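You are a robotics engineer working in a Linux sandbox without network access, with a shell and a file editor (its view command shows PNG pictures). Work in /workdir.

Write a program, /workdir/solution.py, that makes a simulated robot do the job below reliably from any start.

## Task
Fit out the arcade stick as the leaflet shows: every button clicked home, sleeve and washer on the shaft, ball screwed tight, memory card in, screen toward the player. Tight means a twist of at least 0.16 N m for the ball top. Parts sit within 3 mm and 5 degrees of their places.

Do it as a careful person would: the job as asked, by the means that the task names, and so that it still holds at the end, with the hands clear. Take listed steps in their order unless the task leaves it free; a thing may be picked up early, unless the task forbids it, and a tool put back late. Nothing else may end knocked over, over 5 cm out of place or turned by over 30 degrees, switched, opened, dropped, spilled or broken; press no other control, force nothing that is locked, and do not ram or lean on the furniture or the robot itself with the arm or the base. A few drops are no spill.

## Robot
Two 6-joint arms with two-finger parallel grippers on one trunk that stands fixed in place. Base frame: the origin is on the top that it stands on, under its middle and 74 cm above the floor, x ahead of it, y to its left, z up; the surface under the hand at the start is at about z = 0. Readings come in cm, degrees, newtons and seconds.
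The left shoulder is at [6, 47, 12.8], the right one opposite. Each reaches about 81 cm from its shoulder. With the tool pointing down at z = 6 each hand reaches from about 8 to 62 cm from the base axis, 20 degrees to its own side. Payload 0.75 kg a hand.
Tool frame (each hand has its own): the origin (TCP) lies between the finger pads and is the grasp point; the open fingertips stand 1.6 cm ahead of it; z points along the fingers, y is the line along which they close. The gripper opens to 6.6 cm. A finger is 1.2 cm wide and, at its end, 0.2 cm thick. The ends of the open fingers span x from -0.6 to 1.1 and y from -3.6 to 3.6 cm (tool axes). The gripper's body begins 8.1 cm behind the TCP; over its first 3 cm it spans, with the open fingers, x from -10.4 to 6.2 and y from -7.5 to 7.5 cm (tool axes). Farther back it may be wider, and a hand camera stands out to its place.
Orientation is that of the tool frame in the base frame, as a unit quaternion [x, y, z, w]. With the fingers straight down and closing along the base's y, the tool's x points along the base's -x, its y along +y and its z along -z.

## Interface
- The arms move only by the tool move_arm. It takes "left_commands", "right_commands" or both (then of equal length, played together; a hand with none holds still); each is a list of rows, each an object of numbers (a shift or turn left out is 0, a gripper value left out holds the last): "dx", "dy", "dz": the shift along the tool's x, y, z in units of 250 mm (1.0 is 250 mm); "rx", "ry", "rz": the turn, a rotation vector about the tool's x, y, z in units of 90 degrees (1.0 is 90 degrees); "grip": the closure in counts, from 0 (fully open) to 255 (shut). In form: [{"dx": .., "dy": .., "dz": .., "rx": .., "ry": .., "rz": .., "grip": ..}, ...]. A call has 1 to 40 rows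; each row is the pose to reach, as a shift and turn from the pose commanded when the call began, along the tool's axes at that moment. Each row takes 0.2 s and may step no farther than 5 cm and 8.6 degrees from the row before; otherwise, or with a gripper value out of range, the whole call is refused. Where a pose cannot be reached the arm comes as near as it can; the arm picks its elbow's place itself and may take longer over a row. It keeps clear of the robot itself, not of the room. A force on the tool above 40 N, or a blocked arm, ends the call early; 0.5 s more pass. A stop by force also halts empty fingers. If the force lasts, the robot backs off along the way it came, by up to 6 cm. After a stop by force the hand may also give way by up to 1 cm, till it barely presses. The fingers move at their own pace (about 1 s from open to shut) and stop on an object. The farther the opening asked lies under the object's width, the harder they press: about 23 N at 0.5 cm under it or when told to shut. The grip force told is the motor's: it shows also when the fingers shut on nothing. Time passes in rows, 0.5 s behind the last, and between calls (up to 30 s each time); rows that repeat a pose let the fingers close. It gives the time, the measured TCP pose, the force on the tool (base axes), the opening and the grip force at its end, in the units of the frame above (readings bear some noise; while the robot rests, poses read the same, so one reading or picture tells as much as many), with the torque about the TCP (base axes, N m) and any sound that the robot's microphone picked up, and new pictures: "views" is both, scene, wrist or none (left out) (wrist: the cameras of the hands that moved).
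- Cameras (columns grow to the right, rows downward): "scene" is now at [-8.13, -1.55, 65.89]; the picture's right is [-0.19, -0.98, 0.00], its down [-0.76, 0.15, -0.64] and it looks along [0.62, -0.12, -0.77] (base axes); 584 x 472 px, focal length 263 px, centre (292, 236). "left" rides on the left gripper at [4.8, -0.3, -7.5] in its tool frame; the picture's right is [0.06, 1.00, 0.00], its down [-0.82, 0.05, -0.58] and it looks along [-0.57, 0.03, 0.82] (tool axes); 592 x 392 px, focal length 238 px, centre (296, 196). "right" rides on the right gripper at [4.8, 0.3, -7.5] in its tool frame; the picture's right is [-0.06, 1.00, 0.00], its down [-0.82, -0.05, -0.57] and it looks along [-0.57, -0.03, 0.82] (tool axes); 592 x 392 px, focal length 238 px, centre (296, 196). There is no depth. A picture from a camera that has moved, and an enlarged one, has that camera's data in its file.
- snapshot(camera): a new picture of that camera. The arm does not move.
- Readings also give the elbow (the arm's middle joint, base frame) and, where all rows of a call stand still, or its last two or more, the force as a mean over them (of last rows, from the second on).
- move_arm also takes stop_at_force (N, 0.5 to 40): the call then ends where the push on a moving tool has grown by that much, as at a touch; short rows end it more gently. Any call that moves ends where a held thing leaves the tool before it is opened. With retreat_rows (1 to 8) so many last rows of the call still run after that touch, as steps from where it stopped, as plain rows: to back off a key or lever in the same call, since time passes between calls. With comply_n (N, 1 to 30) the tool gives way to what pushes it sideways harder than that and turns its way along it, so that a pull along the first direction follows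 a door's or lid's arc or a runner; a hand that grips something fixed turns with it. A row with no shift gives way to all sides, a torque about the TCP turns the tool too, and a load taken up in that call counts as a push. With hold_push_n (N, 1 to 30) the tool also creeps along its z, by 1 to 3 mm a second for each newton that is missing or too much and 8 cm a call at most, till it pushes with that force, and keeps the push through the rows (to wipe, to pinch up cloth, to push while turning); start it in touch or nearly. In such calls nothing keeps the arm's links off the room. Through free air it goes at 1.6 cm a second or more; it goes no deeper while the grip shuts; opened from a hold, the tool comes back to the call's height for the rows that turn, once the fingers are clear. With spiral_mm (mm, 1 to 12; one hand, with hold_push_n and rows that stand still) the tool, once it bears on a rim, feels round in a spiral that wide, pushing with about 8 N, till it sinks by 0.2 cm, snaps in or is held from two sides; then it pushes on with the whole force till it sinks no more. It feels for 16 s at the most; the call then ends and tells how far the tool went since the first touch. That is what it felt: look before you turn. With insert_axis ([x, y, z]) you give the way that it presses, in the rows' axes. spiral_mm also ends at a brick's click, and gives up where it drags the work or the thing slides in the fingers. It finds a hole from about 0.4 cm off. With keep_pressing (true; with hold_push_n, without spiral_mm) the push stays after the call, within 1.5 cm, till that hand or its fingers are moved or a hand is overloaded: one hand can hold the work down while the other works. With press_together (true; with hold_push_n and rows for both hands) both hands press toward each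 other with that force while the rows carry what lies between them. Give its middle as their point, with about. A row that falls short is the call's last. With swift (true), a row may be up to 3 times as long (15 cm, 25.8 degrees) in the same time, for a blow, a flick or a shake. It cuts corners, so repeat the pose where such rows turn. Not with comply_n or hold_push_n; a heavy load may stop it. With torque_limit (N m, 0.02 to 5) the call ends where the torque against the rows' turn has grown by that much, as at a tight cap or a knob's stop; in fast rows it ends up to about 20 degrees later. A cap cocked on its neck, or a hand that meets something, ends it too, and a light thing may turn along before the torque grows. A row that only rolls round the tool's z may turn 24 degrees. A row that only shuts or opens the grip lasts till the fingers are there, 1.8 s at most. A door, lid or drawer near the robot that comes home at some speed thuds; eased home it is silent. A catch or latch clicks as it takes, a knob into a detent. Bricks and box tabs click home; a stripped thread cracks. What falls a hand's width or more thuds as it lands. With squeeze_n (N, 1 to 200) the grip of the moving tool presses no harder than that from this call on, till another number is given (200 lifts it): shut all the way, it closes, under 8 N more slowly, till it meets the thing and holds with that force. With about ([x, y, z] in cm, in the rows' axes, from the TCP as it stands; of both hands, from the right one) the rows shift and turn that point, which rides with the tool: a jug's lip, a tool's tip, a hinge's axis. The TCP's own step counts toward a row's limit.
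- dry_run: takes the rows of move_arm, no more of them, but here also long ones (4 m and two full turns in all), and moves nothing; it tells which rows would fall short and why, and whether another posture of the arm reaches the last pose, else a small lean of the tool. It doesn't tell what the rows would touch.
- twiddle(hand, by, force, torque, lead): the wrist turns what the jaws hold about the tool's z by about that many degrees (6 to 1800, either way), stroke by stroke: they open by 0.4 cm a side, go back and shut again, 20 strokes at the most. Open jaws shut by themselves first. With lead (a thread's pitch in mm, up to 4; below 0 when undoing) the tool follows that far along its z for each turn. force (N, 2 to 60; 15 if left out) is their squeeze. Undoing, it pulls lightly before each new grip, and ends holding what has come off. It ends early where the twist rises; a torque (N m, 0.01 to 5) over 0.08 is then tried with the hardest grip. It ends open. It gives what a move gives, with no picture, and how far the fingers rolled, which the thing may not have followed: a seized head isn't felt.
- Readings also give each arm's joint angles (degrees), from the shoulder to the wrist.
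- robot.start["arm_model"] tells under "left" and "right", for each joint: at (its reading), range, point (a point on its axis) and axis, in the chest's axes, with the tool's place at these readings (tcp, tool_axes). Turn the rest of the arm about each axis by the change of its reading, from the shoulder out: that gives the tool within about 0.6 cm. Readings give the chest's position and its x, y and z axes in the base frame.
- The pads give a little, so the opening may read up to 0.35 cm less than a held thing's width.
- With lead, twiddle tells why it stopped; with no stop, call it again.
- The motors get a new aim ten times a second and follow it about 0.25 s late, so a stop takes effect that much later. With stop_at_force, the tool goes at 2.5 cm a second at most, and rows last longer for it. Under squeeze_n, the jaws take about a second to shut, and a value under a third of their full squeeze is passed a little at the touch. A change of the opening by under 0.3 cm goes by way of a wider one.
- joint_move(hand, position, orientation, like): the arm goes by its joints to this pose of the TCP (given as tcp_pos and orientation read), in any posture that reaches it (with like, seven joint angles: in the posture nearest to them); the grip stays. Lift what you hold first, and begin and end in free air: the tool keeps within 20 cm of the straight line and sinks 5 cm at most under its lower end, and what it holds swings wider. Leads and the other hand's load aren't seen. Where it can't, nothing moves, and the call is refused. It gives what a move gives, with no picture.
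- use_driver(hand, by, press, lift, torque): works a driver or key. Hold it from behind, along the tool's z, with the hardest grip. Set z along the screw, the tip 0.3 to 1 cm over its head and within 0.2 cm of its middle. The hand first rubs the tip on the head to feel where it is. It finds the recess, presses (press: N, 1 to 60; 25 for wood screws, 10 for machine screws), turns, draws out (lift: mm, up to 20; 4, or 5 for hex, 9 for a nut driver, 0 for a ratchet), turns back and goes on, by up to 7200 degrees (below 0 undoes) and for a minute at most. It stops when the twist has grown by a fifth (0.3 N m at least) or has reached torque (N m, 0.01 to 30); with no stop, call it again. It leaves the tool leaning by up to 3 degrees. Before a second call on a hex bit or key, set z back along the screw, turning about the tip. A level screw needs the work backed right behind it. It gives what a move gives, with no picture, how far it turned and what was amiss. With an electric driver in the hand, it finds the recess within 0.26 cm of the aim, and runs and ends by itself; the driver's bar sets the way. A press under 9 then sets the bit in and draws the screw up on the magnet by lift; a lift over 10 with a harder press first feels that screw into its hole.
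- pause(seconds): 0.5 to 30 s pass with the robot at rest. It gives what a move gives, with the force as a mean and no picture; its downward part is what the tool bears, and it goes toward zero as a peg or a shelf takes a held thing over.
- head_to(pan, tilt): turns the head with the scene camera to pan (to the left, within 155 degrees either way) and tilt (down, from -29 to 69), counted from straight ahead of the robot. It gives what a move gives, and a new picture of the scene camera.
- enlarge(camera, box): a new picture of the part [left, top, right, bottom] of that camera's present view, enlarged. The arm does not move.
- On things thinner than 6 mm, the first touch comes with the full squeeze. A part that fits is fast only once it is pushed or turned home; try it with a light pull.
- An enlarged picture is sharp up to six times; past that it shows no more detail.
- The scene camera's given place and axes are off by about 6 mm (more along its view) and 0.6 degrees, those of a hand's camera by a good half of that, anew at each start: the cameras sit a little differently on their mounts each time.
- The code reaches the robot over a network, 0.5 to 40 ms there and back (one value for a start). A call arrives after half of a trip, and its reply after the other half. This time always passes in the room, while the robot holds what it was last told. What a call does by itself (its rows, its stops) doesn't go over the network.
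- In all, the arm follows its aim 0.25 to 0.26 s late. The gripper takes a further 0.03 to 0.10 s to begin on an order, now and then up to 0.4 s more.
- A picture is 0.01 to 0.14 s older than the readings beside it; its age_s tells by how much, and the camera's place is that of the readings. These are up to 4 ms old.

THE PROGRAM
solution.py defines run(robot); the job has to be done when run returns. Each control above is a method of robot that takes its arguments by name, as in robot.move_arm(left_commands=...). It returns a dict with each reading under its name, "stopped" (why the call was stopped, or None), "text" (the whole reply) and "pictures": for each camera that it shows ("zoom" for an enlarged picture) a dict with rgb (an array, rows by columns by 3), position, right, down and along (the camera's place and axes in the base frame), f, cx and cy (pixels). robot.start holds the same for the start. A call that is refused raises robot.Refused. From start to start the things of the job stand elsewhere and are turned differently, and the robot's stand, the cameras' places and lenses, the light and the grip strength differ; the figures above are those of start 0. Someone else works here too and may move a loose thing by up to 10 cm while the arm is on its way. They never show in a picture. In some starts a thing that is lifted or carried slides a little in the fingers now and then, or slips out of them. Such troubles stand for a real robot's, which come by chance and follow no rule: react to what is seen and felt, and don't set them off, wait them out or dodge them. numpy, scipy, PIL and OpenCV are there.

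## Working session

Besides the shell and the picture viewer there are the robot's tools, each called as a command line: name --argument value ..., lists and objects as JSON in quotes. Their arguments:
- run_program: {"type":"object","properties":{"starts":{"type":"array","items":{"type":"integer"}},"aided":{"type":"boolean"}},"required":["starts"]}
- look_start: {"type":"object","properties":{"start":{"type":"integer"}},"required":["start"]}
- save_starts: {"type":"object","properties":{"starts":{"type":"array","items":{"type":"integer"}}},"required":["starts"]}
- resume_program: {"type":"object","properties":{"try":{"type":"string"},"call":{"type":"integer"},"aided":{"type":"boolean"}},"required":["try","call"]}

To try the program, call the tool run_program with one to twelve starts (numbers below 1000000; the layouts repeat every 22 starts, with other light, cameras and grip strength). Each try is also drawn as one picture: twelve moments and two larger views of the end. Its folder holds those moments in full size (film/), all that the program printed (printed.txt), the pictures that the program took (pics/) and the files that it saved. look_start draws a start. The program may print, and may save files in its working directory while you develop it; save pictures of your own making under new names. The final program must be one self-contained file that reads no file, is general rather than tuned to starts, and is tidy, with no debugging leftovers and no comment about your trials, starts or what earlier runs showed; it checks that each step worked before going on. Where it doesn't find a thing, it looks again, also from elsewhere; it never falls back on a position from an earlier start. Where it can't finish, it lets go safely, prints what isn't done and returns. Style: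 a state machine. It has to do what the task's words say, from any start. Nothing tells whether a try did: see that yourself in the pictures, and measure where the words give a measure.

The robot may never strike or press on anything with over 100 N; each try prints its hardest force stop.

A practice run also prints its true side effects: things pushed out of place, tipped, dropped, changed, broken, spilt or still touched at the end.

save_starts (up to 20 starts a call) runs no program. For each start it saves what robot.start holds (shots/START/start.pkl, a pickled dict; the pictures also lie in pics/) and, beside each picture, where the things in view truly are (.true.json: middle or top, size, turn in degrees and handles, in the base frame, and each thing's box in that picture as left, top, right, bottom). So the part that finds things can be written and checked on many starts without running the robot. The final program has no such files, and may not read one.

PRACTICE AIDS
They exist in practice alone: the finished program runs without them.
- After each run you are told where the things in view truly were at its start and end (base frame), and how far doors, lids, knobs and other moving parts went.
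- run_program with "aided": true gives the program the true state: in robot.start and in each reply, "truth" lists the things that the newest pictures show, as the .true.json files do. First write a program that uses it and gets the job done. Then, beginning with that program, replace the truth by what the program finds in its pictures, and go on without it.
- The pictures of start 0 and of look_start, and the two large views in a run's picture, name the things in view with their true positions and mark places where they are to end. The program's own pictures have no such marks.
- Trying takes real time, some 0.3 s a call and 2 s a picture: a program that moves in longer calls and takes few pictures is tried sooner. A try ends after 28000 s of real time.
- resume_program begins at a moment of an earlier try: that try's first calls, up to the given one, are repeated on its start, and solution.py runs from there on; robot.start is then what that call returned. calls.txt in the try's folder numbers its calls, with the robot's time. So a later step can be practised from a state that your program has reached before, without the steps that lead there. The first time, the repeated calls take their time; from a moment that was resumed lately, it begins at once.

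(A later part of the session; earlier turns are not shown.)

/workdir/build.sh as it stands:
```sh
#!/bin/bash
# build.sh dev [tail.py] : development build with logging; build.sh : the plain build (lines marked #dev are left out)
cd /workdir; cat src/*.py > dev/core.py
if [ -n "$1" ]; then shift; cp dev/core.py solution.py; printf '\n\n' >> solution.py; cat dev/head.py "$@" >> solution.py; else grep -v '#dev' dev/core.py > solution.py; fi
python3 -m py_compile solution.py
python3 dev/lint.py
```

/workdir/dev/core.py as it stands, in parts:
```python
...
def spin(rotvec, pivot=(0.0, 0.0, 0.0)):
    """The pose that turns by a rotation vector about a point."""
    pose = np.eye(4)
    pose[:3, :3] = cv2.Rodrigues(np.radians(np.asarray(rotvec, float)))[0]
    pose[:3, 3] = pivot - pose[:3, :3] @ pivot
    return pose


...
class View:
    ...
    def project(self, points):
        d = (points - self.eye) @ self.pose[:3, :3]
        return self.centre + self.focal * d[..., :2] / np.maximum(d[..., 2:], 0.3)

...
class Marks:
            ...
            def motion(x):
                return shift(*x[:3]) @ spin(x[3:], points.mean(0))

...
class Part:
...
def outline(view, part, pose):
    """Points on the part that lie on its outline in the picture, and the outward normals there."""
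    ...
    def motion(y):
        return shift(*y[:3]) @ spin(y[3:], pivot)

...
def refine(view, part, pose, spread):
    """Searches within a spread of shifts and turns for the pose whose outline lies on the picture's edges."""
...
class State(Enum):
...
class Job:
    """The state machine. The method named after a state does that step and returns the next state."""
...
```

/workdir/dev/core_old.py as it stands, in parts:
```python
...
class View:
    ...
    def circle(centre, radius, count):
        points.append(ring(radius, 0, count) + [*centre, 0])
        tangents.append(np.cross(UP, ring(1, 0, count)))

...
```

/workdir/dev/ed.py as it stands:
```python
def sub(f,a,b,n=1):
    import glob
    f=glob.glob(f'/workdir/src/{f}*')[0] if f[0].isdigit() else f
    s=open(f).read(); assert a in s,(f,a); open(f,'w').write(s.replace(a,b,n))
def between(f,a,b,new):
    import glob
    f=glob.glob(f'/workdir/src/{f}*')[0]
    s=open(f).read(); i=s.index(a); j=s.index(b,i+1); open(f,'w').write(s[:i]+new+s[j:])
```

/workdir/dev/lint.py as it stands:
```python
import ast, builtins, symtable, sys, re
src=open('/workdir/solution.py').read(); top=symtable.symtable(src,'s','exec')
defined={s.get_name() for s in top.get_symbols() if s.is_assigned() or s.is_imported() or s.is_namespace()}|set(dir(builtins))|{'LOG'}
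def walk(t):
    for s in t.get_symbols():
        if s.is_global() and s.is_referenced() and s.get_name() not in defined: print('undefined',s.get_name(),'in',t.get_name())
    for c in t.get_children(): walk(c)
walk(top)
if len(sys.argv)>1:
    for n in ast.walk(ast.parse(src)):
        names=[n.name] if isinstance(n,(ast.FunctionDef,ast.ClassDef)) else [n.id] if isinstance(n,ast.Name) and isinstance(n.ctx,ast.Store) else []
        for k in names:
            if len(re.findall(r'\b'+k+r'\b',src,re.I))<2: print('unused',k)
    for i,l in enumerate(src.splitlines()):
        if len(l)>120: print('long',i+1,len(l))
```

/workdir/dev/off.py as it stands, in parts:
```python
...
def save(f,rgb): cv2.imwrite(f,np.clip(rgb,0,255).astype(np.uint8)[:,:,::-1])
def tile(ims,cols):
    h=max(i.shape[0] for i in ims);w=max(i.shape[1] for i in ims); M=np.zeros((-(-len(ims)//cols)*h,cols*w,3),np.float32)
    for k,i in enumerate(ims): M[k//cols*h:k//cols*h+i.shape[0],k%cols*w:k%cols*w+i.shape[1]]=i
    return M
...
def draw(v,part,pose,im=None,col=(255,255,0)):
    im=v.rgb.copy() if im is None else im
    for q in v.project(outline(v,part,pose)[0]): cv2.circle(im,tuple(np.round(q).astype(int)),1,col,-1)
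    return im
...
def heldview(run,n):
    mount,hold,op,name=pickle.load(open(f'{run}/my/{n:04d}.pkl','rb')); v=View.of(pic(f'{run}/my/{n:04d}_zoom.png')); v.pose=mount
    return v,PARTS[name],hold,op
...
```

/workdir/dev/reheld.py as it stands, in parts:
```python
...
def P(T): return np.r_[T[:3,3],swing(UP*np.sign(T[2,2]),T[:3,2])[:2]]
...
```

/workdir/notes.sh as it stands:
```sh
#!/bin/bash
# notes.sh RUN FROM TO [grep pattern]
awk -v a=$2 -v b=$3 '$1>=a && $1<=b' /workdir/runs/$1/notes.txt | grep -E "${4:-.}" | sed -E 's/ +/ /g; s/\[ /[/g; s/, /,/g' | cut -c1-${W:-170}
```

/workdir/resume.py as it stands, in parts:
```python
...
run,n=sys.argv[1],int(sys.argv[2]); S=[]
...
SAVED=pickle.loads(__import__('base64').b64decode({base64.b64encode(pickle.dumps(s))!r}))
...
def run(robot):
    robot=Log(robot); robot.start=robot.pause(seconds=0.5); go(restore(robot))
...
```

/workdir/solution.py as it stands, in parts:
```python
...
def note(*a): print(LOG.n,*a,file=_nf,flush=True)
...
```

```bash
cd /workdir && W=150 ./notes.sh 045_start92 0 100 | cut -c1-130 | awk '/stroke/{printf "%s ",$3; next}{print}'; ./resume.py 044_start94 110
```

```text
1 == PREPARE ball top right 727.6
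1 == SCREW ball top right 727.6
3 free twist 0.024820599130262497
4 over_seat [0.01 -0.02 0.23 0.02 0. ] 0.95
0.056 0.008 0.047 0.095 0.046 0.058 0.072 0.034 0.001 0.06 0.036 0.001 0.027 0.035 19 == SCREW ball top right 743.9
21 free twist 0.013581917742515688
22 over_seat [0.02 -0.03 0.15 0.01 -0.04] 0.91
0.05 -0.001 0.01 0.034 0.058 0.029 0.05 0.032 0.059 0.058 0.031 0.023 0.028 0.021 41 == SCREW ball top right 765.3
43 free twist -0.020201692159646976
44 over_seat [0. -0.02 0.08 -0.04 -0.01] 0.94
0.041 0.062 0.059 0.061 0.044 0.046 0.073 0.025 0.074 0.092 0.044 0.006 0.029 0.078 59 == SCREW ball top right 781.6
61 free twist 0.013529326998130663
62 over_seat [0.01 -0.02 -0.01 -0. -0.01] 0.94
0.006 0.029 0.036 0.021 -0.022 0.027 0.064 0.062 0.069 0.054 0.131 74 == TIGHTEN ball top right 795.6
76 free twist -0.01222447168922413
77 over_seat [-0.04 0.02 -0.03 -0.03 0.01] 0.91
85 twists [0.2 0.25 0.22 0.25 0.33 0.33 0.33] [([29.5,-3.5,9.7],-111.0,0)]
87 == CHECK ball top right 807.8
89 over_seat [-0.03 0.05 -0.13 0.01 -0. ] 0.89
89 check -0.134772594682401 [([29.5,-3.5,9.7],-111.0,0)]
89 == FINISH ball top right 808.7
call 110 CARRY blue button
```

```bash
cd /workdir && cat > /tmp/one.py <<'E'
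_begin=Job.begin
def go(j):
    def begin(part): raise SystemExit
    j.prepare=lambda:State[SAVED['state']]; j.begin=begin
    try: j.run()
    except SystemExit: pass
E
./resume.py 044_start94 110 /tmp/one.py
```

```text
call 110 CARRY blue button
```

resume_program --try "044_start94" --call 110

```text
start 94: the program ran to its end; ended at 252 s after 54 calls; force stops 0; side effects: none; picture: runs/046_start94/film.png
truly, at the start (base frame, cm): arcade stick case middle [31.9, -17.3, 4.5], turned -89.0 degrees; shaft sleeve middle [19.3, -18.5, 1.3], turned -38.0 degrees; dust washer middle [39.8, 1.6, 1.9], turned -86.0 degrees; memory card middle [44.9, -24.5, 3.3], turned 83.0 degrees; large red button middle [40.6, -39.2, 1.5], turned 123.0 degrees; large yellow button middle [46.3, -36.2, 1.5], turned -175.0 degrees; large green button middle [13.7, -25.6, 1.5], turned -136.0 degrees; large blue button middle [18.5, -48.3, 1.5], turned -72.0 degrees; large white button middle [42.9, -50.6, 1.5], turned 9.0 degrees; large purple button middle [52.1, -42.4, 1.5], turned 37.0 degrees; small orange button middle [22.9, -35.3, 1.5], turned -94.0 degrees; small pink button middle [34.3, -44.2, 1.5], turned -144.0 degrees; ball top middle [27.4, 10.1, 1.6], turned -127.0 degrees; new fan middle [28.3, 30.5, 2.8], turned -90.0 degrees; red scrap tray middle [41.3, 29.0, 1.3], turned -90.0 degrees; leaflet middle [64.2, 48.0, 13.3], turned -90.0 degrees
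truly, at the end (base frame, cm): arcade stick case middle [31.9, -17.3, 4.5], turned -89.0 degrees; shaft sleeve middle [19.3, -18.5, 1.3], turned -38.0 degrees; dust washer middle [39.8, 1.6, 1.9], turned -86.0 degrees; memory card middle [44.9, -24.5, 3.3], turned 83.0 degrees; large red button middle [40.6, -39.2, 1.5], turned 123.0 degrees; large yellow button middle [46.3, -36.2, 1.5], turned -175.0 degrees; large green button middle [13.7, -25.6, 1.5], turned -136.0 degrees; large blue button middle [31.3, -18.8, 4.6], turned -100.0 degrees; large white button middle [32.7, -22.6, 4.6], turned 70.0 degrees; large purple button middle [32.7, -26.4, 4.6], turned -11.0 degrees; small orange button middle [22.9, -35.3, 1.5], turned -94.0 degrees; small pink button middle [34.3, -44.2, 1.5], turned -144.0 degrees; ball top middle [27.4, 10.1, 1.6], turned -127.0 degrees; peg holder middle [39.8, 1.6, 1.2], turned -86.0 degrees; new fan middle [28.3, 30.5, 2.8], turned -90.0 degrees; fan holder middle [28.3, 30.5, 0.9], turned -90.0 degrees
```

```bash
cd /workdir && W=130 ./notes.sh 046_start94 0 100 | grep -v " press "; ./resume.py 041_start75 215 /tmp/one.py
```

```text
1 == PREPARE blue button right 176.4
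1 == CARRY blue button right 176.4
1 carry 2.9 [32.01 -18.62 7.01 -28.49 30.91] [46.24 39.42 70.76 2.58 111.78 2.99]
3 held [-1.2 -0.03 2.41 0.4 -43.79] 0.97 3.09
3 == INSERT blue button right 182.8
6 held [-1.22 -0.02 2.47 0.37 -43.63] 0.81 3.09
6 aimed [-0.08 0.05 0.52 0.25 0.15]
7 lowered [0.01 -0.03 -0.33 -0.5 -0.63] [1.6 0.7 0.2] []
7 tipped 0.8038616379614972 []
8 down 0.0 0.33 [2.5 3.5 5.5]
9 in True [-0.11 0.06 -0.3 0.22 0.33] [2.5 3.5 5.5] []
11 == PRESS blue button right 192.5
13 over_seat [0.06 0.03 0.35 -0.06 0.22] 0.38
13 == CHECK blue button right 195.5
15 over_seat [0.04 0.03 0.31 -0.07 0.19] 0.33
15 check None []
15 == CHECK blue button right 196.9
17 over_seat [0.05 0.02 0.16 -0.06 0.32] 0.38
17 check None []
17 == SURVEY blue button right 200.2
24 survey True {'red bu': [40.6,-39.6,0.0],'yellow': [46.4,-36.6,0.0],'sleeve': [19.5,-18.6,0.0],'green ': [13.8,-25.6,0.0],'pink 
24 == CHOOSE blue button right 205.5
24 choose 6.4 right 6.1 [30.96 -19.9 7.73 23.66 -18.44]
24 == GRASP blue button right 205.5
26 locate True 0.97 0.97 [31.25 -18.4 5.13 29.35 -19.14] []
28 locate False 0 0.86 [31.16 -18.22 5.12 33.52 -16.75] []
31 gripped [0.06 -0.02 0.04 -0.36 0.15] 3.16 3.34 hold [-0.45 0.07 2.99 0.11 -17.86]
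33 held [-0.45 -0.02 2.98 0.26 -18.52] 0.66 3.16
33 == CARRY blue button right 226.2
33 carry 1.2 [31.87 -18.69 7.22 -13.85 12.3 ] [47.69 22.9 90.58 -0.23 85.05 -1.46]
35 held [-0.53 -0.04 3.15 -0.31 -17.93] 0.7 3.16
35 == INSERT blue button right 229.6
38 held [-0.52 0.02 3.13 -1.84 -17.99] 0.69 3.16
38 aimed [-0.11 0.04 0.63 -0.91 0.99]
39 lowered [0.02 -0.09 -0.36 -1.9 0.07] [-0.2 -1.1 -0.3] []
39 tipped 1.9050328687122844 []
40 down 0.26 0.06 [2.4 2.8 0.6]
41 down 0.0 0.06 [-0.6 -0.6 -1. ]
42 in True [-0.06 0.05 -0.85 0.18 0.31] [-0.6 -0.6 -1. ] []
44 == PRESS blue button right 240.5
46 over_seat [-0.02 0.01 0.07 -0.11 0.1 ] 0.94
52 == CHECK blue button right 251.1
54 over_seat [-0.01 0.03 -0.09 -0.45 0.02] 1.0
54 check -0.09322985530407113 []
call 215 CARRY pink button
```

resume_program --try "041_start75" --call 215

```text
start 75: the program ran to its end; ended at 427 s after 93 calls; force stops 0; side effects: none; picture: runs/047_start75/film.png
truly, at the start (base frame, cm): arcade stick case middle [29.1, -15.8, 4.5], turned -93.0 degrees; shaft sleeve middle [9.1, 7.5, 0.7], turned 73.0 degrees; dust washer middle [18.9, 5.4, 1.9], turned -85.0 degrees; memory card middle [17.2, 14.2, 3.3], turned 179.0 degrees; large red button middle [13.7, -10.7, 1.5], turned 45.0 degrees; large yellow button middle [41.4, -34.8, 1.5], turned -36.0 degrees; large green button middle [13.8, -35.9, 1.5], turned -69.0 degrees; large blue button middle [45.2, -24.4, 1.5], turned -9.0 degrees; large white button middle [10.5, -23.8, 1.5], turned -60.0 degrees; large purple button middle [43.6, -14.4, 1.5], turned -148.0 degrees; small orange button middle [27.6, -46.8, 1.5], turned 7.0 degrees; small pink button middle [39.1, 4.7, 1.5], turned 2.0 degrees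; ball top middle [25.3, 0.1, 1.7], turned -17.0 degrees; leaflet middle [59.1, 53.0, 13.3], turned -90.0 degrees; red scrap tray middle [36.3, 34.0, 1.3], turned -90.0 degrees; new fan middle [23.3, 35.5, 2.8], turned -90.0 degrees
truly, at the end (base frame, cm): arcade stick case middle [29.1, -15.8, 4.5], turned -93.0 degrees; shaft sleeve middle [9.1, 7.5, 0.7], turned 73.0 degrees; dust washer middle [18.9, 5.4, 1.9], turned -85.0 degrees; memory card middle [17.2, 14.2, 3.3], turned 179.0 degrees; large red button middle [24.5, -16.4, 4.6], turned 10.0 degrees; large yellow button middle [25.6, -20.2, 4.6], turned -18.0 degrees; large green button middle [25.4, -24.0, 4.6], turned -81.0 degrees; large blue button middle [28.4, -17.3, 4.6], turned -12.0 degrees; large white button middle [29.5, -21.1, 4.6], turned -81.0 degrees; large purple button middle [29.3, -24.9, 4.6], turned -148.0 degrees; small orange button middle [27.6, -46.8, 1.5], turned 7.0 degrees; small pink button middle [34.8, -26.7, 4.6], turned -60.0 degrees; ball top middle [25.3, 0.1, 1.7], turned -17.0 degrees; new fan middle [23.3, 35.5, 2.8], turned -90.0 degrees; leaflet middle [59.8, -15.9, 13.3], turned -89.0 degrees; fan holder middle [23.3, 35.5, 0.9], turned -90.0 degrees
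```

```bash
cd /workdir && W=130 ./notes.sh 047_start75 0 100 | grep -v " press "
```

```text
1 == PREPARE pink button right 298.9
1 == CARRY pink button right 298.9
1 carry 2.8 [33.92 -26.84 7.5 18.26 -17.68] [32.56 -7.68 134.03 11.68 29.34 -17.65]
3 held [0.91 -0.14 2.71 2.7 31.36] 0.66 2.44
3 == INSERT pink button right 303.2
6 held [0.92 -0.14 2.66 3.19 32.51] 0.62 2.42
6 aimed [-0.01 0.1 0.59 -0.38 -1.12]
7 lowered [0.09 -0.03 -0.35 -1.56 -2.08] [0.5 1.7 -1.4] []
7 tipped 2.600812158730533 []
8 down 0.0 -0.03 [1.6 1.5 -0.8]
9 in True [-0.01 0.04 -0.59 -0.02 0.15] [1.6 1.5 -0.8] []
11 == PRESS pink button right 313.2
13 over_seat [-0.01 0.08 0.56 -0.22 -0.41] 0.48
13 == CHECK pink button right 315.7
15 over_seat [-0.04 0.07 0.5 -0.11 -0.38] 0.48
15 check None []
15 == CHECK pink button right 317.2
17 over_seat [0.06 0. 0.13 0.12 0.39] 0.53
17 check None []
17 == SURVEY pink button right 320.3
24 survey True {'orange': [27.2,-46.7,0.0],'memory': [16.6,14.4,0.0],'ball t': [24.8,0.3,0.0],'sleeve': [9.8,7.2,0.7],'washer': [1
24 == CHOOSE pink button right 325.3
24 choose 1.5 right 1.4 [33.81 -26.97 7.86 13.21 -15.02]
24 == GRASP pink button right 325.3
26 locate True 0.91 0.82 [34.35 -26.39 4.9 14.87 -13.48] []
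28 locate False 0 0.95 [34.36 -26.06 4.83 21.26 -11.16] []
31 gripped [-0.01 0.04 0.04 -0.58 0.41] 2.58 2.75 hold [-0.31 -0.03 3.03 0.05 -14.71]
33 held [-0.52 0.02 3.14 -1.31 -20.45] 0.55 2.58
33 == CARRY pink button right 346.4
33 carry 1.5 [34.67 -26.08 7.25 -15.33 13.6 ] [38.16 19.09 97.11 -3.6 84.01 -5.6 ]
35 held [-0.63 -0.01 3.26 -0.51 -21.23] 0.62 2.58
35 == INSERT pink button right 349.8
38 held [-0.69 -0.1 3.35 1.62 -20.87] 0.53 2.58
40 aimed [-0.01 0.1 0.42 1.55 -1.48]
41 lowered [0.04 0.05 -0.39 0.71 -2.19] [-0.7 0.5 -1.1] []
41 tipped 2.305427435096227 []
42 down 0.0 0.32 [0.9 1.6 3.1]
43 in True [-0.11 0.12 -0.57 0.61 0.49] [0.9 1.6 3.1] []
45 == PRESS pink button right 361.9
47 over_seat [-0.09 0.09 0.02 -0.44 -0.25] 0.48
47 == CHECK pink button right 364.6
49 over_seat [-0.08 0.12 -0.12 -0.45 -0.28] 0.44
49 check None []
49 == CHECK pink button right 366.0
51 over_seat [-0.07 0.02 0.23 -0.21 -0.41] 0.48
51 check None []
51 == SURVEY pink button right 369.4
58 survey True {'orange': [27.3,-46.8,0.0],'memory': [16.7,14.3,0.0],'ball t': [24.9,0.2,0.0],'sleeve': [9.8,7.1,0.7],'washer': [1
58 == CHOOSE pink button right 374.3
58 choose 2.2 right 0.1 [34.76 -25.75 7.76 0. -0. ]
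58 == GRASP pink button right 374.3
60 locate True 0.86 0.89 [34.11 -26.71 4.88 -23.4 16.24] []
62 locate False 0 0.84 [34.12 -26.7 4.85 -22.17 15.42] []
65 gripped [0.06 -0.04 0. -0.34 0.27] 2.58 2.75 hold [1.28 0.07 2.83 -0.04 26.57]
67 held [1.37 0.12 2.8 -2.27 25.82] 0.73 2.58
67 == CARRY pink button right 397.0
67 carry 1.7 [34.33 -26.62 7.5 15.35 -20.88] [35.57 -7.36 133.85 0.71 27.6 -6.33]
69 held [1.37 0.17 2.84 -4.4 28.08] 0.76 2.56
69 == INSERT pink button right 400.3
72 held [1.38 0.17 2.84 -4.57 28.66] 0.84 2.56
77 aimed [-0.11 0.01 0.68 -0.96 -0.28]
78 lowered [0.02 -0.12 -0.27 -2.1 -1.27] [-0.9 -1.1 -0.5] []
78 tipped 2.449831050656061 []
79 down 0.32 0.08 [1. 0.7 -0.2]
80 down 0.0 0.05 [1.2 0.7 0.9]
81 in True [-0.07 0.02 -0.81 0.25 -0.09] [1.2 0.7 0.9] []
83 == PRESS pink button right 414.9
85 over_seat [-0.02 0.03 0.16 -0.21 -0.2 ] 0.98
91 == CHECK pink button right 426.2
93 over_seat [-0.01 0.01 0.04 -0.19 -0.13] 0.98
93 check 0.0362493308966112 []
```

```bash
cd /workdir && rm -f /tmp/m?.png; cat > /tmp/a.py <<'E'
from off import *
ims=[]
for r,n in [('047_start75',6),('047_start75',38),('047_start75',72),('046_start94',6)]:
    v,part,hold,op=heldview('runs/'+r,n); v.rgb=(v.rgb/255).clip(0,1)**.6*255
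    ims.append(draw(v,part,hold))
save('/tmp/m1.png',tile(ims,2))
E
./py /tmp/a.py; sed -n '/^def outline/,/^def refine_lying/p' src/30_parts.py
```

```text
def outline(view, part, pose):
    """Points on the part that lie on its outline in the picture, and the outward normals there."""
    pieces = pieces_at(part, pose)
    hulls = [piece[cv2.convexHull(np.float32(view.project(piece)), returnPoints=False)[:, 0]] for piece in pieces]
    flats = [view.project(hull) for hull in hulls]
    sides = [np.roll(flat, -1, 0) - flat for flat in flats]
    outward = [unit(side[:, ::-1] * [1, -1]) for side in sides]
    points, normals = [], []
    for k, hull in enumerate(hulls):
        way = np.r_[0, np.cumsum(norm(sides[k], axis=1))]
        at = np.interp((np.arange(64) + 0.5) * way[-1] / 64, way, np.arange(len(way)))
        i = np.minimum(at.astype(int), len(hull) - 1)
        on = hull[i] + (at - i)[:, None] * (np.roll(hull, -1, 0) - hull)[i]
        free = np.ones(len(on), bool)
        for other in set(range(len(hulls))) - {k}:
            free &= ((view.project(on)[:, None] - flats[other]) * outward[other]).sum(2).max(1) > 0
        points.append(on[free])
        normals.append(outward[k][i][free])
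    return np.vstack(points), np.vstack(normals)


def match_outline(view, belief, pixels, normals, reach):
    """Looks across an outline for where the part's colour ends: where that was found, and the places."""
    ticks = np.arange(-reach - 3, reach + 3.1, 0.5)
    profile = sample(belief, pixels[:, None] + normals[:, None] * ticks[:, None])
    mean = cv2.blur(profile, (5, 1))
    drop = mean[:, 2:-10] - mean[:, 10:-2]
    best = (drop + 0.1 * (profile[:, 5:-7] - profile[:, 7:-5]) - 0.2 * np.abs(ticks[6:-6]) / reach).argmax(1)
    edge = pixels + normals * ticks[best + 6, None]
    colours = sample(view.rgb, edge[:, None] + normals[:, None] * np.linspace(-2.5, 2.5, 11)[:, None])
    change = colours[:, 0] - colours[:, -1]
    share = ((colours - colours[:, -1:]) * change[:, None]).sum(2) / ((change ** 2).sum(1)[:, None] + 1)
    edge += normals * np.clip(5.5 * (share.clip(0, 1).mean(1) - 0.5), -1.5, 1.5)[:, None]
    return (drop[np.arange(len(best)), best] > 0.7) & (norm(change, axis=1) > 15) & view.shows(pixels, 3), edge


def fit_outline(view, belief, part, pose, spread, reaches):
    """Moves a pose, within a spread of shifts and turns, onto the outline; also gives the share that fits."""
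    start, pivot, x = pose, part.middle(pose), np.zeros(6)

    def motion(y):
        return shift(*y[:3]) @ spin(y[3:], pivot)

    for reach in reaches:
        points, normals = outline(view, part, pose)
        found, targets = match_outline(view, belief, view.project(points), normals, reach)
        if found.sum() < 8:
            return pose, 0.0
        points = apply(inv(motion(x)), points[found])

        def residuals(y):
            return ((view.project(apply(motion(y), points)) - targets[found]) * normals[found]).sum(1)

        x = robust_fit(residuals, spread, reach / 3, x, 2)
        pose = motion(x) @ start
    return pose, float((1 / (1 + (residuals(x) / 0.7) ** 2)).sum() / len(found))


def edge_strength(slopes, pixels, normals):
    """How sharply the colour changes across an outline, for each row of pixel positions."""
    return norm(sample(slopes[0], pixels) * normals[:, :1] + sample(slopes[1], pixels) * normals[:, 1:], axis=2)


def refine(view, part, pose, spread):
    """Searches within a spread of shifts and turns for the pose whose outline lies on the picture's edges."""
    pivot, spread = part.middle(pose), np.asarray(spread, float)
    grain = max(1.0, 0.02 * view.focal / norm(pivot - view.eye))
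    soft, sharp = (cv2.GaussianBlur(view.rgb, (0, 0), blur * grain) for blur in (1.5, 0.7))
    coarse, fine, plain = (np.gradient(image, axis=(1, 0))
                           for image in (1.5 * grain * np.log(soft + 25), 0.7 * grain * np.log(sharp + 25), sharp))

    def motion(x):
        return shift(*x[:3]) @ spin(x[3:], pivot)

    x, draws = np.zeros(6), np.random.default_rng(0).normal(size=(2000, 6)) * np.linspace(0, 1.5, 2000)[:, None] ** 0.5
    for width in (1, 0.4, 0.15):
        points, normals = outline(view, part, motion(x) @ pose)
        steps = width * spread * draws
        moved = points + steps[:, None, :3] + np.cross(np.radians(steps[:, None, 3:]), points - pivot)
        score = np.tanh(edge_strength(coarse, view.project(moved), normals) / 0.12).mean(1)
        x = x + steps[np.argmax(score - 0.008 * (((x + steps) / spread) ** 2).sum(1))]
    for reach in (4, 2.5, 1.5):
        points, normals = outline(view, part, motion(x) @ pose)
        ticks = np.linspace(-1, 1, 41)[:, None]
        pixels = view.project(points) + normals * (reach * grain * ticks)[..., None]
        strength = edge_strength(fine, pixels, normals)
        close = np.abs(ticks - ticks[strength.argmax(0), 0]) * reach < 0.9
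        best = (edge_strength(plain, pixels, normals) * close).argmax(0)
        targets = pixels[best, np.arange(len(best))]
        found = (strength.max(0) > 0.025) & (np.abs(ticks[best, 0]) < 1) & view.shows(targets, 2)
        points = apply(inv(motion(x)), points)

        def residuals(y):
            return ((view.project(apply(motion(y), points)) - targets) * normals).sum(1)[found]

        x = robust_fit(residuals, spread, reach * grain / 3, x, 2)
    return motion(x) @ pose, float((np.abs(residuals(x)) < 0.8 * grain).sum() / len(found))


def play_of(part, pose):
    """By how many degrees a part may slant otherwise than in the pose in which it was recognised."""
    return 5 if part is WASHER and pose[2, 3] < 1.2 or part.kind == "button" and abs(pose[2, 2]) < 0.95 else 0.01


def settled(view, part, pose, guess):
    """A fitted pose, slid along the line of sight to the height of the guess; on the case that is not known."""
    middle, height = part.middle(pose), part.middle(guess)[2]
    return pose if height > 4 else shift(*(view.at_height(view.project(middle), height) - middle)) @ pose


def refine_lying(view, part, guess, spread):
```

View /tmp/m1.png

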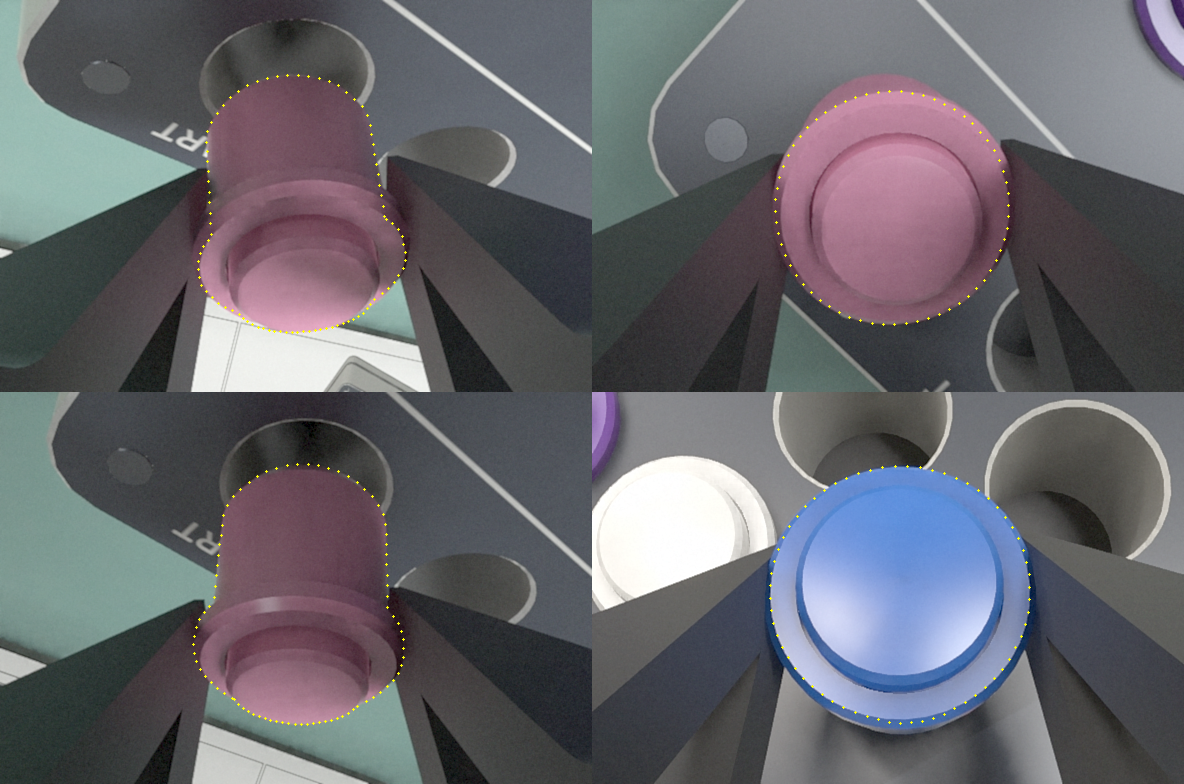

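```bash
cd /workdir && rm -f /tmp/m?.png; cat dev/reheld.py; cat > /tmp/a.py <<'E'
from off import *
ims=[]
for r,n in [('047_start75',6),('047_start75',38),('047_start75',72),('046_start94',6)]:
    v,part,hold,op=heldview('runs/'+r,n)
    F=[]
    for a in (-24,-16,-8,0,8,16,24):
        h,s=refine(v,part,hold@spin(hold[1,:3]*a,[0,0,2.32]),[.2,.06,.2,3,4,1]); F.append((s,h)); print(r,n,a,P(h),round(s,2))
    v.rgb=(v.rgb/255).clip(0,1)**.6*255
    ims.append(draw(v,part,max(F,key=lambda f:f[0])[1]))
save('/tmp/m1.png',tile(ims,2))
E
./py /tmp/a.py
```

```text
from off import *
import re
np.set_printoptions(suppress=True,precision=2,linewidth=200)
num=lambda s:np.array(list(map(float,re.findall(r'-?\d+\.?\d*',s))))
def P(T): return np.r_[T[:3,3],swing(UP*np.sign(T[2,2]),T[:3,2])[:2]]
class A: pass
for a in sys.argv[1:]:
    run,n=a.split(':'); n=int(n)
    g=[num(l.split('hold')[1]) for l in open(f'runs/{run}/notes.txt') if l.startswith(f'{n} gripped')][0]
    h=None; out=[]
    for f in [f for f in sorted(glob.glob(f'runs/{run}/my/*.pkl')) if int(f[-8:-4])>=n][:3]:
        mount,hold,op,name=pickle.load(open(f,'rb')); v=View.of(pic(glob.glob(f[:-4]+'_*.png')[0])); p=PARTS[name]
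        if h is None:
            h=spin([0,g[4]-P(hold)[4],0],hold[:3,3])@hold; h[:3,3]=g[:3]
        A.mount=mount
        h2,share=Eyes(None,None).held(A,v,p,h)
        if share>.4: h=h2
        out.append(np.r_[P(h2)[[0,2,4]],share])
    print(a,p.name[:6],g[[0,2,4]],*out)
047_start75 6 -24 [ 0.3  -0.24  2.95  6.4  10.85] 0.49
047_start75 6 -16 [ 0.82 -0.13  2.63  2.97 22.97] 0.73
047_start75 6 -8 [ 0.91 -0.14  2.67  3.31 32.32] 0.62
047_start75 6 0 [ 0.92 -0.14  2.66  3.25 32.45] 0.6
047_start75 6 8 [ 0.92 -0.14  2.65  3.43 33.  ] 0.58
047_start75 6 16 [ 0.96 -0.15  2.61  3.69 35.44] 0.59
047_start75 6 24 [ 1.64 -0.05  1.72  1.65 65.17] 0.36
047_start75 38 -24 [ -1.35  -0.09   2.88   1.69 -42.46] 0.45
047_start75 38 -16 [ -1.19  -0.05   3.08   0.17 -35.52] 0.48
047_start75 38 -8 [ -0.99  -0.14   3.31   3.09 -28.3 ] 0.52
047_start75 38 0 [ -0.6   -0.17   3.33   3.38 -19.08] 0.55
047_start75 38 8 [ -0.67  -0.14   3.35   2.52 -20.51] 0.5
047_start75 38 16 [-0.1  -0.19  3.43  4.7  -2.68] 0.71
047_start75 38 24 [-0.11 -0.18  3.48  4.16 -1.65] 0.67
047_start75 72 -24 [ 0.77  0.15  3.18 -3.34  9.93] 0.42
047_start75 72 -16 [ 1.32  0.15  2.71 -4.23 20.01] 0.54
047_start75 72 -8 [ 1.38  0.17  2.84 -4.51 28.52] 0.83
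047_start75 72 0 [ 1.38  0.16  2.84 -4.5  28.67] 0.84
047_start75 72 8 [ 1.42  0.16  2.85 -4.13 33.03] 0.69
047_start75 72 16 [ 1.5   0.14  2.79 -2.82 40.05] 0.58
047_start75 72 24 [ 1.53  0.15  2.76 -3.63 41.95] 0.51
046_start94 6 -24 [ -1.58  -0.04   2.16   0.83 -68.9 ] 0.47
046_start94 6 -16 [ -1.29  -0.03   2.06   0.65 -51.77] 0.59
046_start94 6 -8 [ -1.27  -0.05   2.18   1.28 -49.3 ] 0.72
046_start94 6 0 [ -1.21  -0.03   2.48   0.71 -43.19] 0.69
046_start94 6 8 [ -1.2   -0.04   2.51   0.75 -42.48] 0.78
046_start94 6 16 [ -0.71   0.02   2.67  -1.   -26.15] 0.52
046_start94 6 24 [ -0.19  -0.06   3.03   1.14 -11.29] 0.83
```

View /tmp/m1.png

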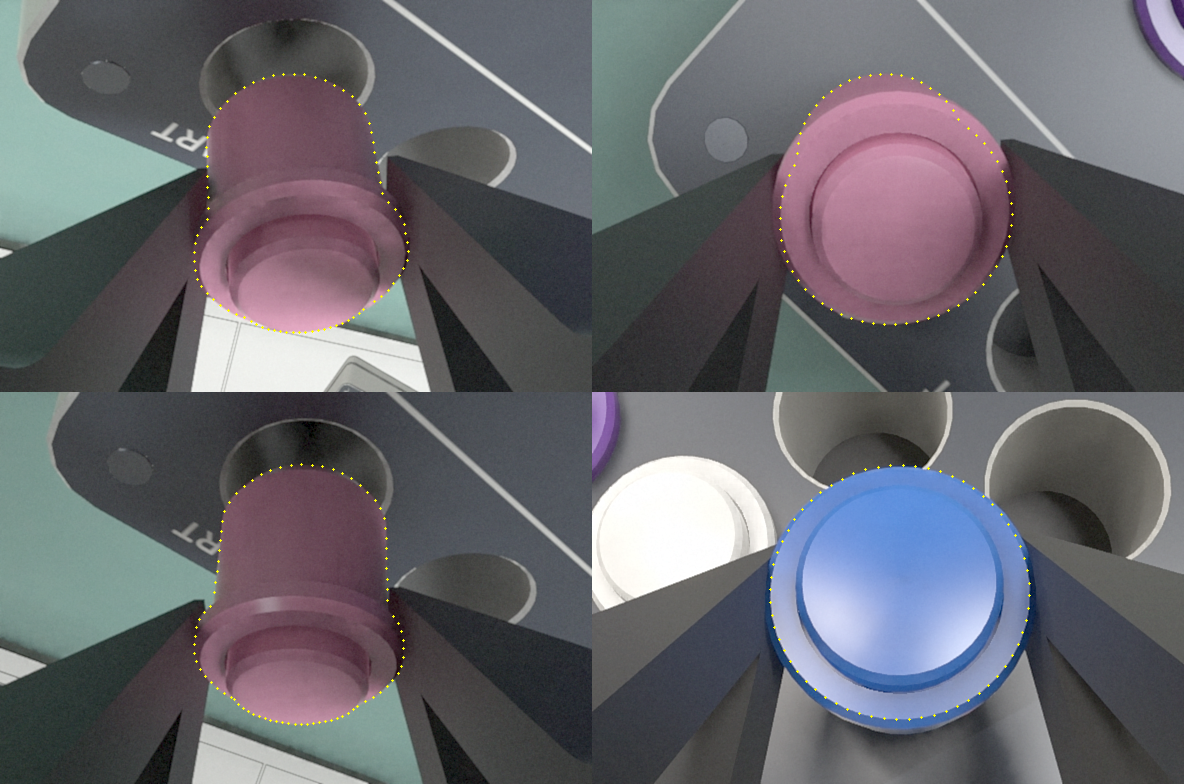

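```bash
cd /workdir && cat dev/chk_held.py; for r in runs/03[0-9]* runs/040*; do echo -n "$(basename $r):$(grep -c '\[(\[' $r/notes.txt 2>/dev/null) "; done
```

```text
import sys,glob,re,numpy as np
np.set_printoptions(suppress=True,precision=2,linewidth=200)
num=lambda s:np.array(list(map(float,re.findall(r'-?\d+\.?\d*',s))))
for a in sys.argv[1:]:
  for r in sorted(glob.glob(f'runs/{a}*')):
    g=None
    for l in open(r+'/notes.txt'):
        if ' == ' in l: part=l.split()[3]
        elif ' gripped ' in l: g=num(l.split('hold')[1]); H=[]; n=l.split()[0]
        elif ' held ' in l and g is not None: H.append(num(l.split('held')[1]))
        elif ' lowered ' in l and g is not None:
            t=num(l)[-1]; t=min(t,180-t)
            if g[4]<-5 or t>3 or max(np.abs((h[:5]-g)*[1,1,1,.07,.07]).max() for h in H)>.35 or H[-1][5]<.6: print(r[5:],n,part,'g',g[[0,2,4]],*[h[[0,2,4,5]] for h in H],'true',t)
            g=None
030_start9:148 031_start1:176 031_start10:102 031_start3:144 031_start5:139 031_start6:166 031_start7:227 032_start22:90 032_start23:97 032_start24:84 032_start25:99 032_start26:86 032_start27:85 032_start28:101 032_start30:87 032_start31:109 032_start32:76 032_start51:74 033_start28:90 033_start31:332 033_start44:89 033_start45:86 033_start46:74 033_start47:89 033_start48:87 033_start49:60 033_start50:86 033_start52:76 033_start54:77 033_start73:93 034_start49:36 035_start31:84 036_start31:47 037_start53:0 037_start66:0 037_start67:0 037_start68:0 037_start69:0 037_start70:0 037_start71:0 037_start72:0 037_start74:0 037_start75:0 037_start76:0 037_start95:0 040*: 
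```

```bash
cd /workdir && cat > /tmp/a.py <<'E'
from ed import *
sub('30','''def outline(view, part, pose):
    """Points on the part that lie on its outline in the picture, and the outward normals there."""''','''def outline(view, part, pose, rims=False):
    """Points on the part that lie on its outline in the picture, and the outward normals there.

    With rims, a piece's outline counts also where it stands out against the pieces under it."""''')
sub('30','''        for other in set(range(len(hulls))) - {k}:''','''        for other in set(range(k if rims else 0, len(hulls))) - {k}:''')
sub('30','def refine(view, part, pose, spread):','def refine(view, part, pose, spread, rims=False):')
sub('30','outline(view, part, motion(x) @ pose)','outline(view, part, motion(x) @ pose, rims)',2)
E
./py /tmp/a.py; ./build.sh dev; cat > /tmp/a.py <<'E'
from off import *
ims=[]
for r,n in [('047_start75',6),('047_start75',38),('047_start75',72),('046_start94',6)]:
    v,part,hold,op=heldview('runs/'+r,n)
    F=[]
    for a in (-24,-12,0,12,24):
        h,s=refine(v,part,hold@spin(hold[1,:3]*a,[0,0,2.32]),[.25,.06,.25,2,5,1],True); F.append((s,h)); print(r,n,a,P(h),round(s,2))
    im=(v.rgb/255).clip(0,1)**.6*255
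    for q in v.project(outline(v,part,max(F,key=lambda f:f[0])[1],True)[0]): cv2.circle(im,tuple(np.round(q).astype(int)),1,(255,255,0),-1)
    ims.append(im)
save('/tmp/m1.png',tile(ims,2))
E
rm -f /tmp/m?.png; ./py /tmp/a.py
```

```text
047_start75 6 -24 [ 0.6  -0.09  2.71  1.69 15.38] 0.46
047_start75 6 -12 [ 0.82 -0.14  2.63  3.11 23.18] 0.61
047_start75 6 0 [ 0.97 -0.14  2.61  3.45 35.79] 0.45
047_start75 6 12 [ 0.97 -0.14  2.61  3.59 35.83] 0.44
047_start75 6 24 [ 1.65 -0.08  1.72  2.57 64.85] 0.3
047_start75 38 -24 [ -1.31  -0.1    2.85   1.81 -41.53] 0.31
047_start75 38 -12 [ -0.51  -0.25   3.25   5.28 -18.01] 0.61
047_start75 38 0 [ -0.48  -0.25   3.25   5.3  -17.46] 0.61
047_start75 38 12 [-0.05 -0.16  3.12  3.75 -8.85] 0.7
047_start75 38 24 [-0.15 -0.19  3.41  4.64 -8.34] 0.42
047_start75 72 -24 [ 0.83  0.18  3.26 -4.93 16.08] 0.36
047_start75 72 -12 [ 1.32  0.16  2.74 -4.16 21.21] 0.43
047_start75 72 0 [ 1.37  0.17  2.84 -4.57 27.72] 0.7
047_start75 72 12 [ 1.49  0.17  2.82 -5.14 38.82] 0.33
047_start75 72 24 [ 1.59  0.15  2.67 -4.11 45.13] 0.36
046_start94 6 -24 [ -1.63  -0.03   2.08   0.56 -56.82] 0.49
046_start94 6 -12 [ -1.3    0.01   2.23  -0.36 -49.05] 0.47
046_start94 6 0 [ -1.21  -0.06   2.54   1.38 -42.45] 0.53
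046_start94 6 12 [ -0.7   -0.04   2.84   0.82 -26.83] 0.44
046_start94 6 24 [ -0.63  -0.05   2.87   1.07 -25.29] 0.47
```

View /tmp/m1.png

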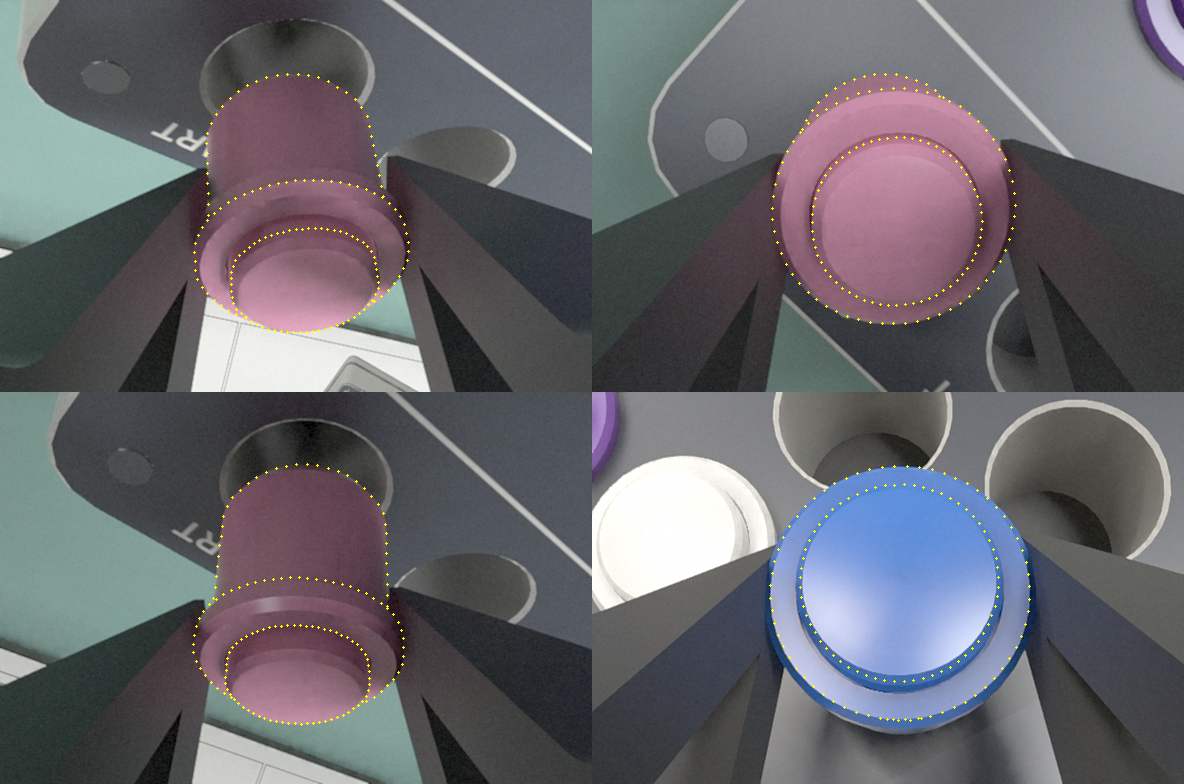

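```bash
cd /workdir && cat > /tmp/a.py <<'E'
from ed import *
sub('30','''def outline(view, part, pose, rims=False):
    """Points on the part that lie on its outline in the picture, and the outward normals there.

    With rims, a piece's outline counts also where it stands out against the pieces under it."""''','''def outline(view, part, pose):
    """Points on the part that lie on its outline in the picture, and the outward normals there."""''')
sub('30','''        for other in set(range(k if rims else 0, len(hulls))) - {k}:''','''        for other in set(range(len(hulls))) - {k}:''')
sub('30','def refine(view, part, pose, spread, rims=False):','def refine(view, part, pose, spread):')
sub('30','outline(view, part, motion(x) @ pose, rims)','outline(view, part, motion(x) @ pose)',2)
E
./py /tmp/a.py; grep -c rims src/*; ./build.sh && python3 dev/lint.py x; cp solution.py /tmp/clean_v1.py; grep -c "note(\|#dev" solution.py
```

```text
src/10_geom.py:0
src/20_panel.py:0
src/30_parts.py:0
src/40_arm.py:0
src/50_plan.py:0
src/60_eyes.py:0
src/70_job.py:0
0
```

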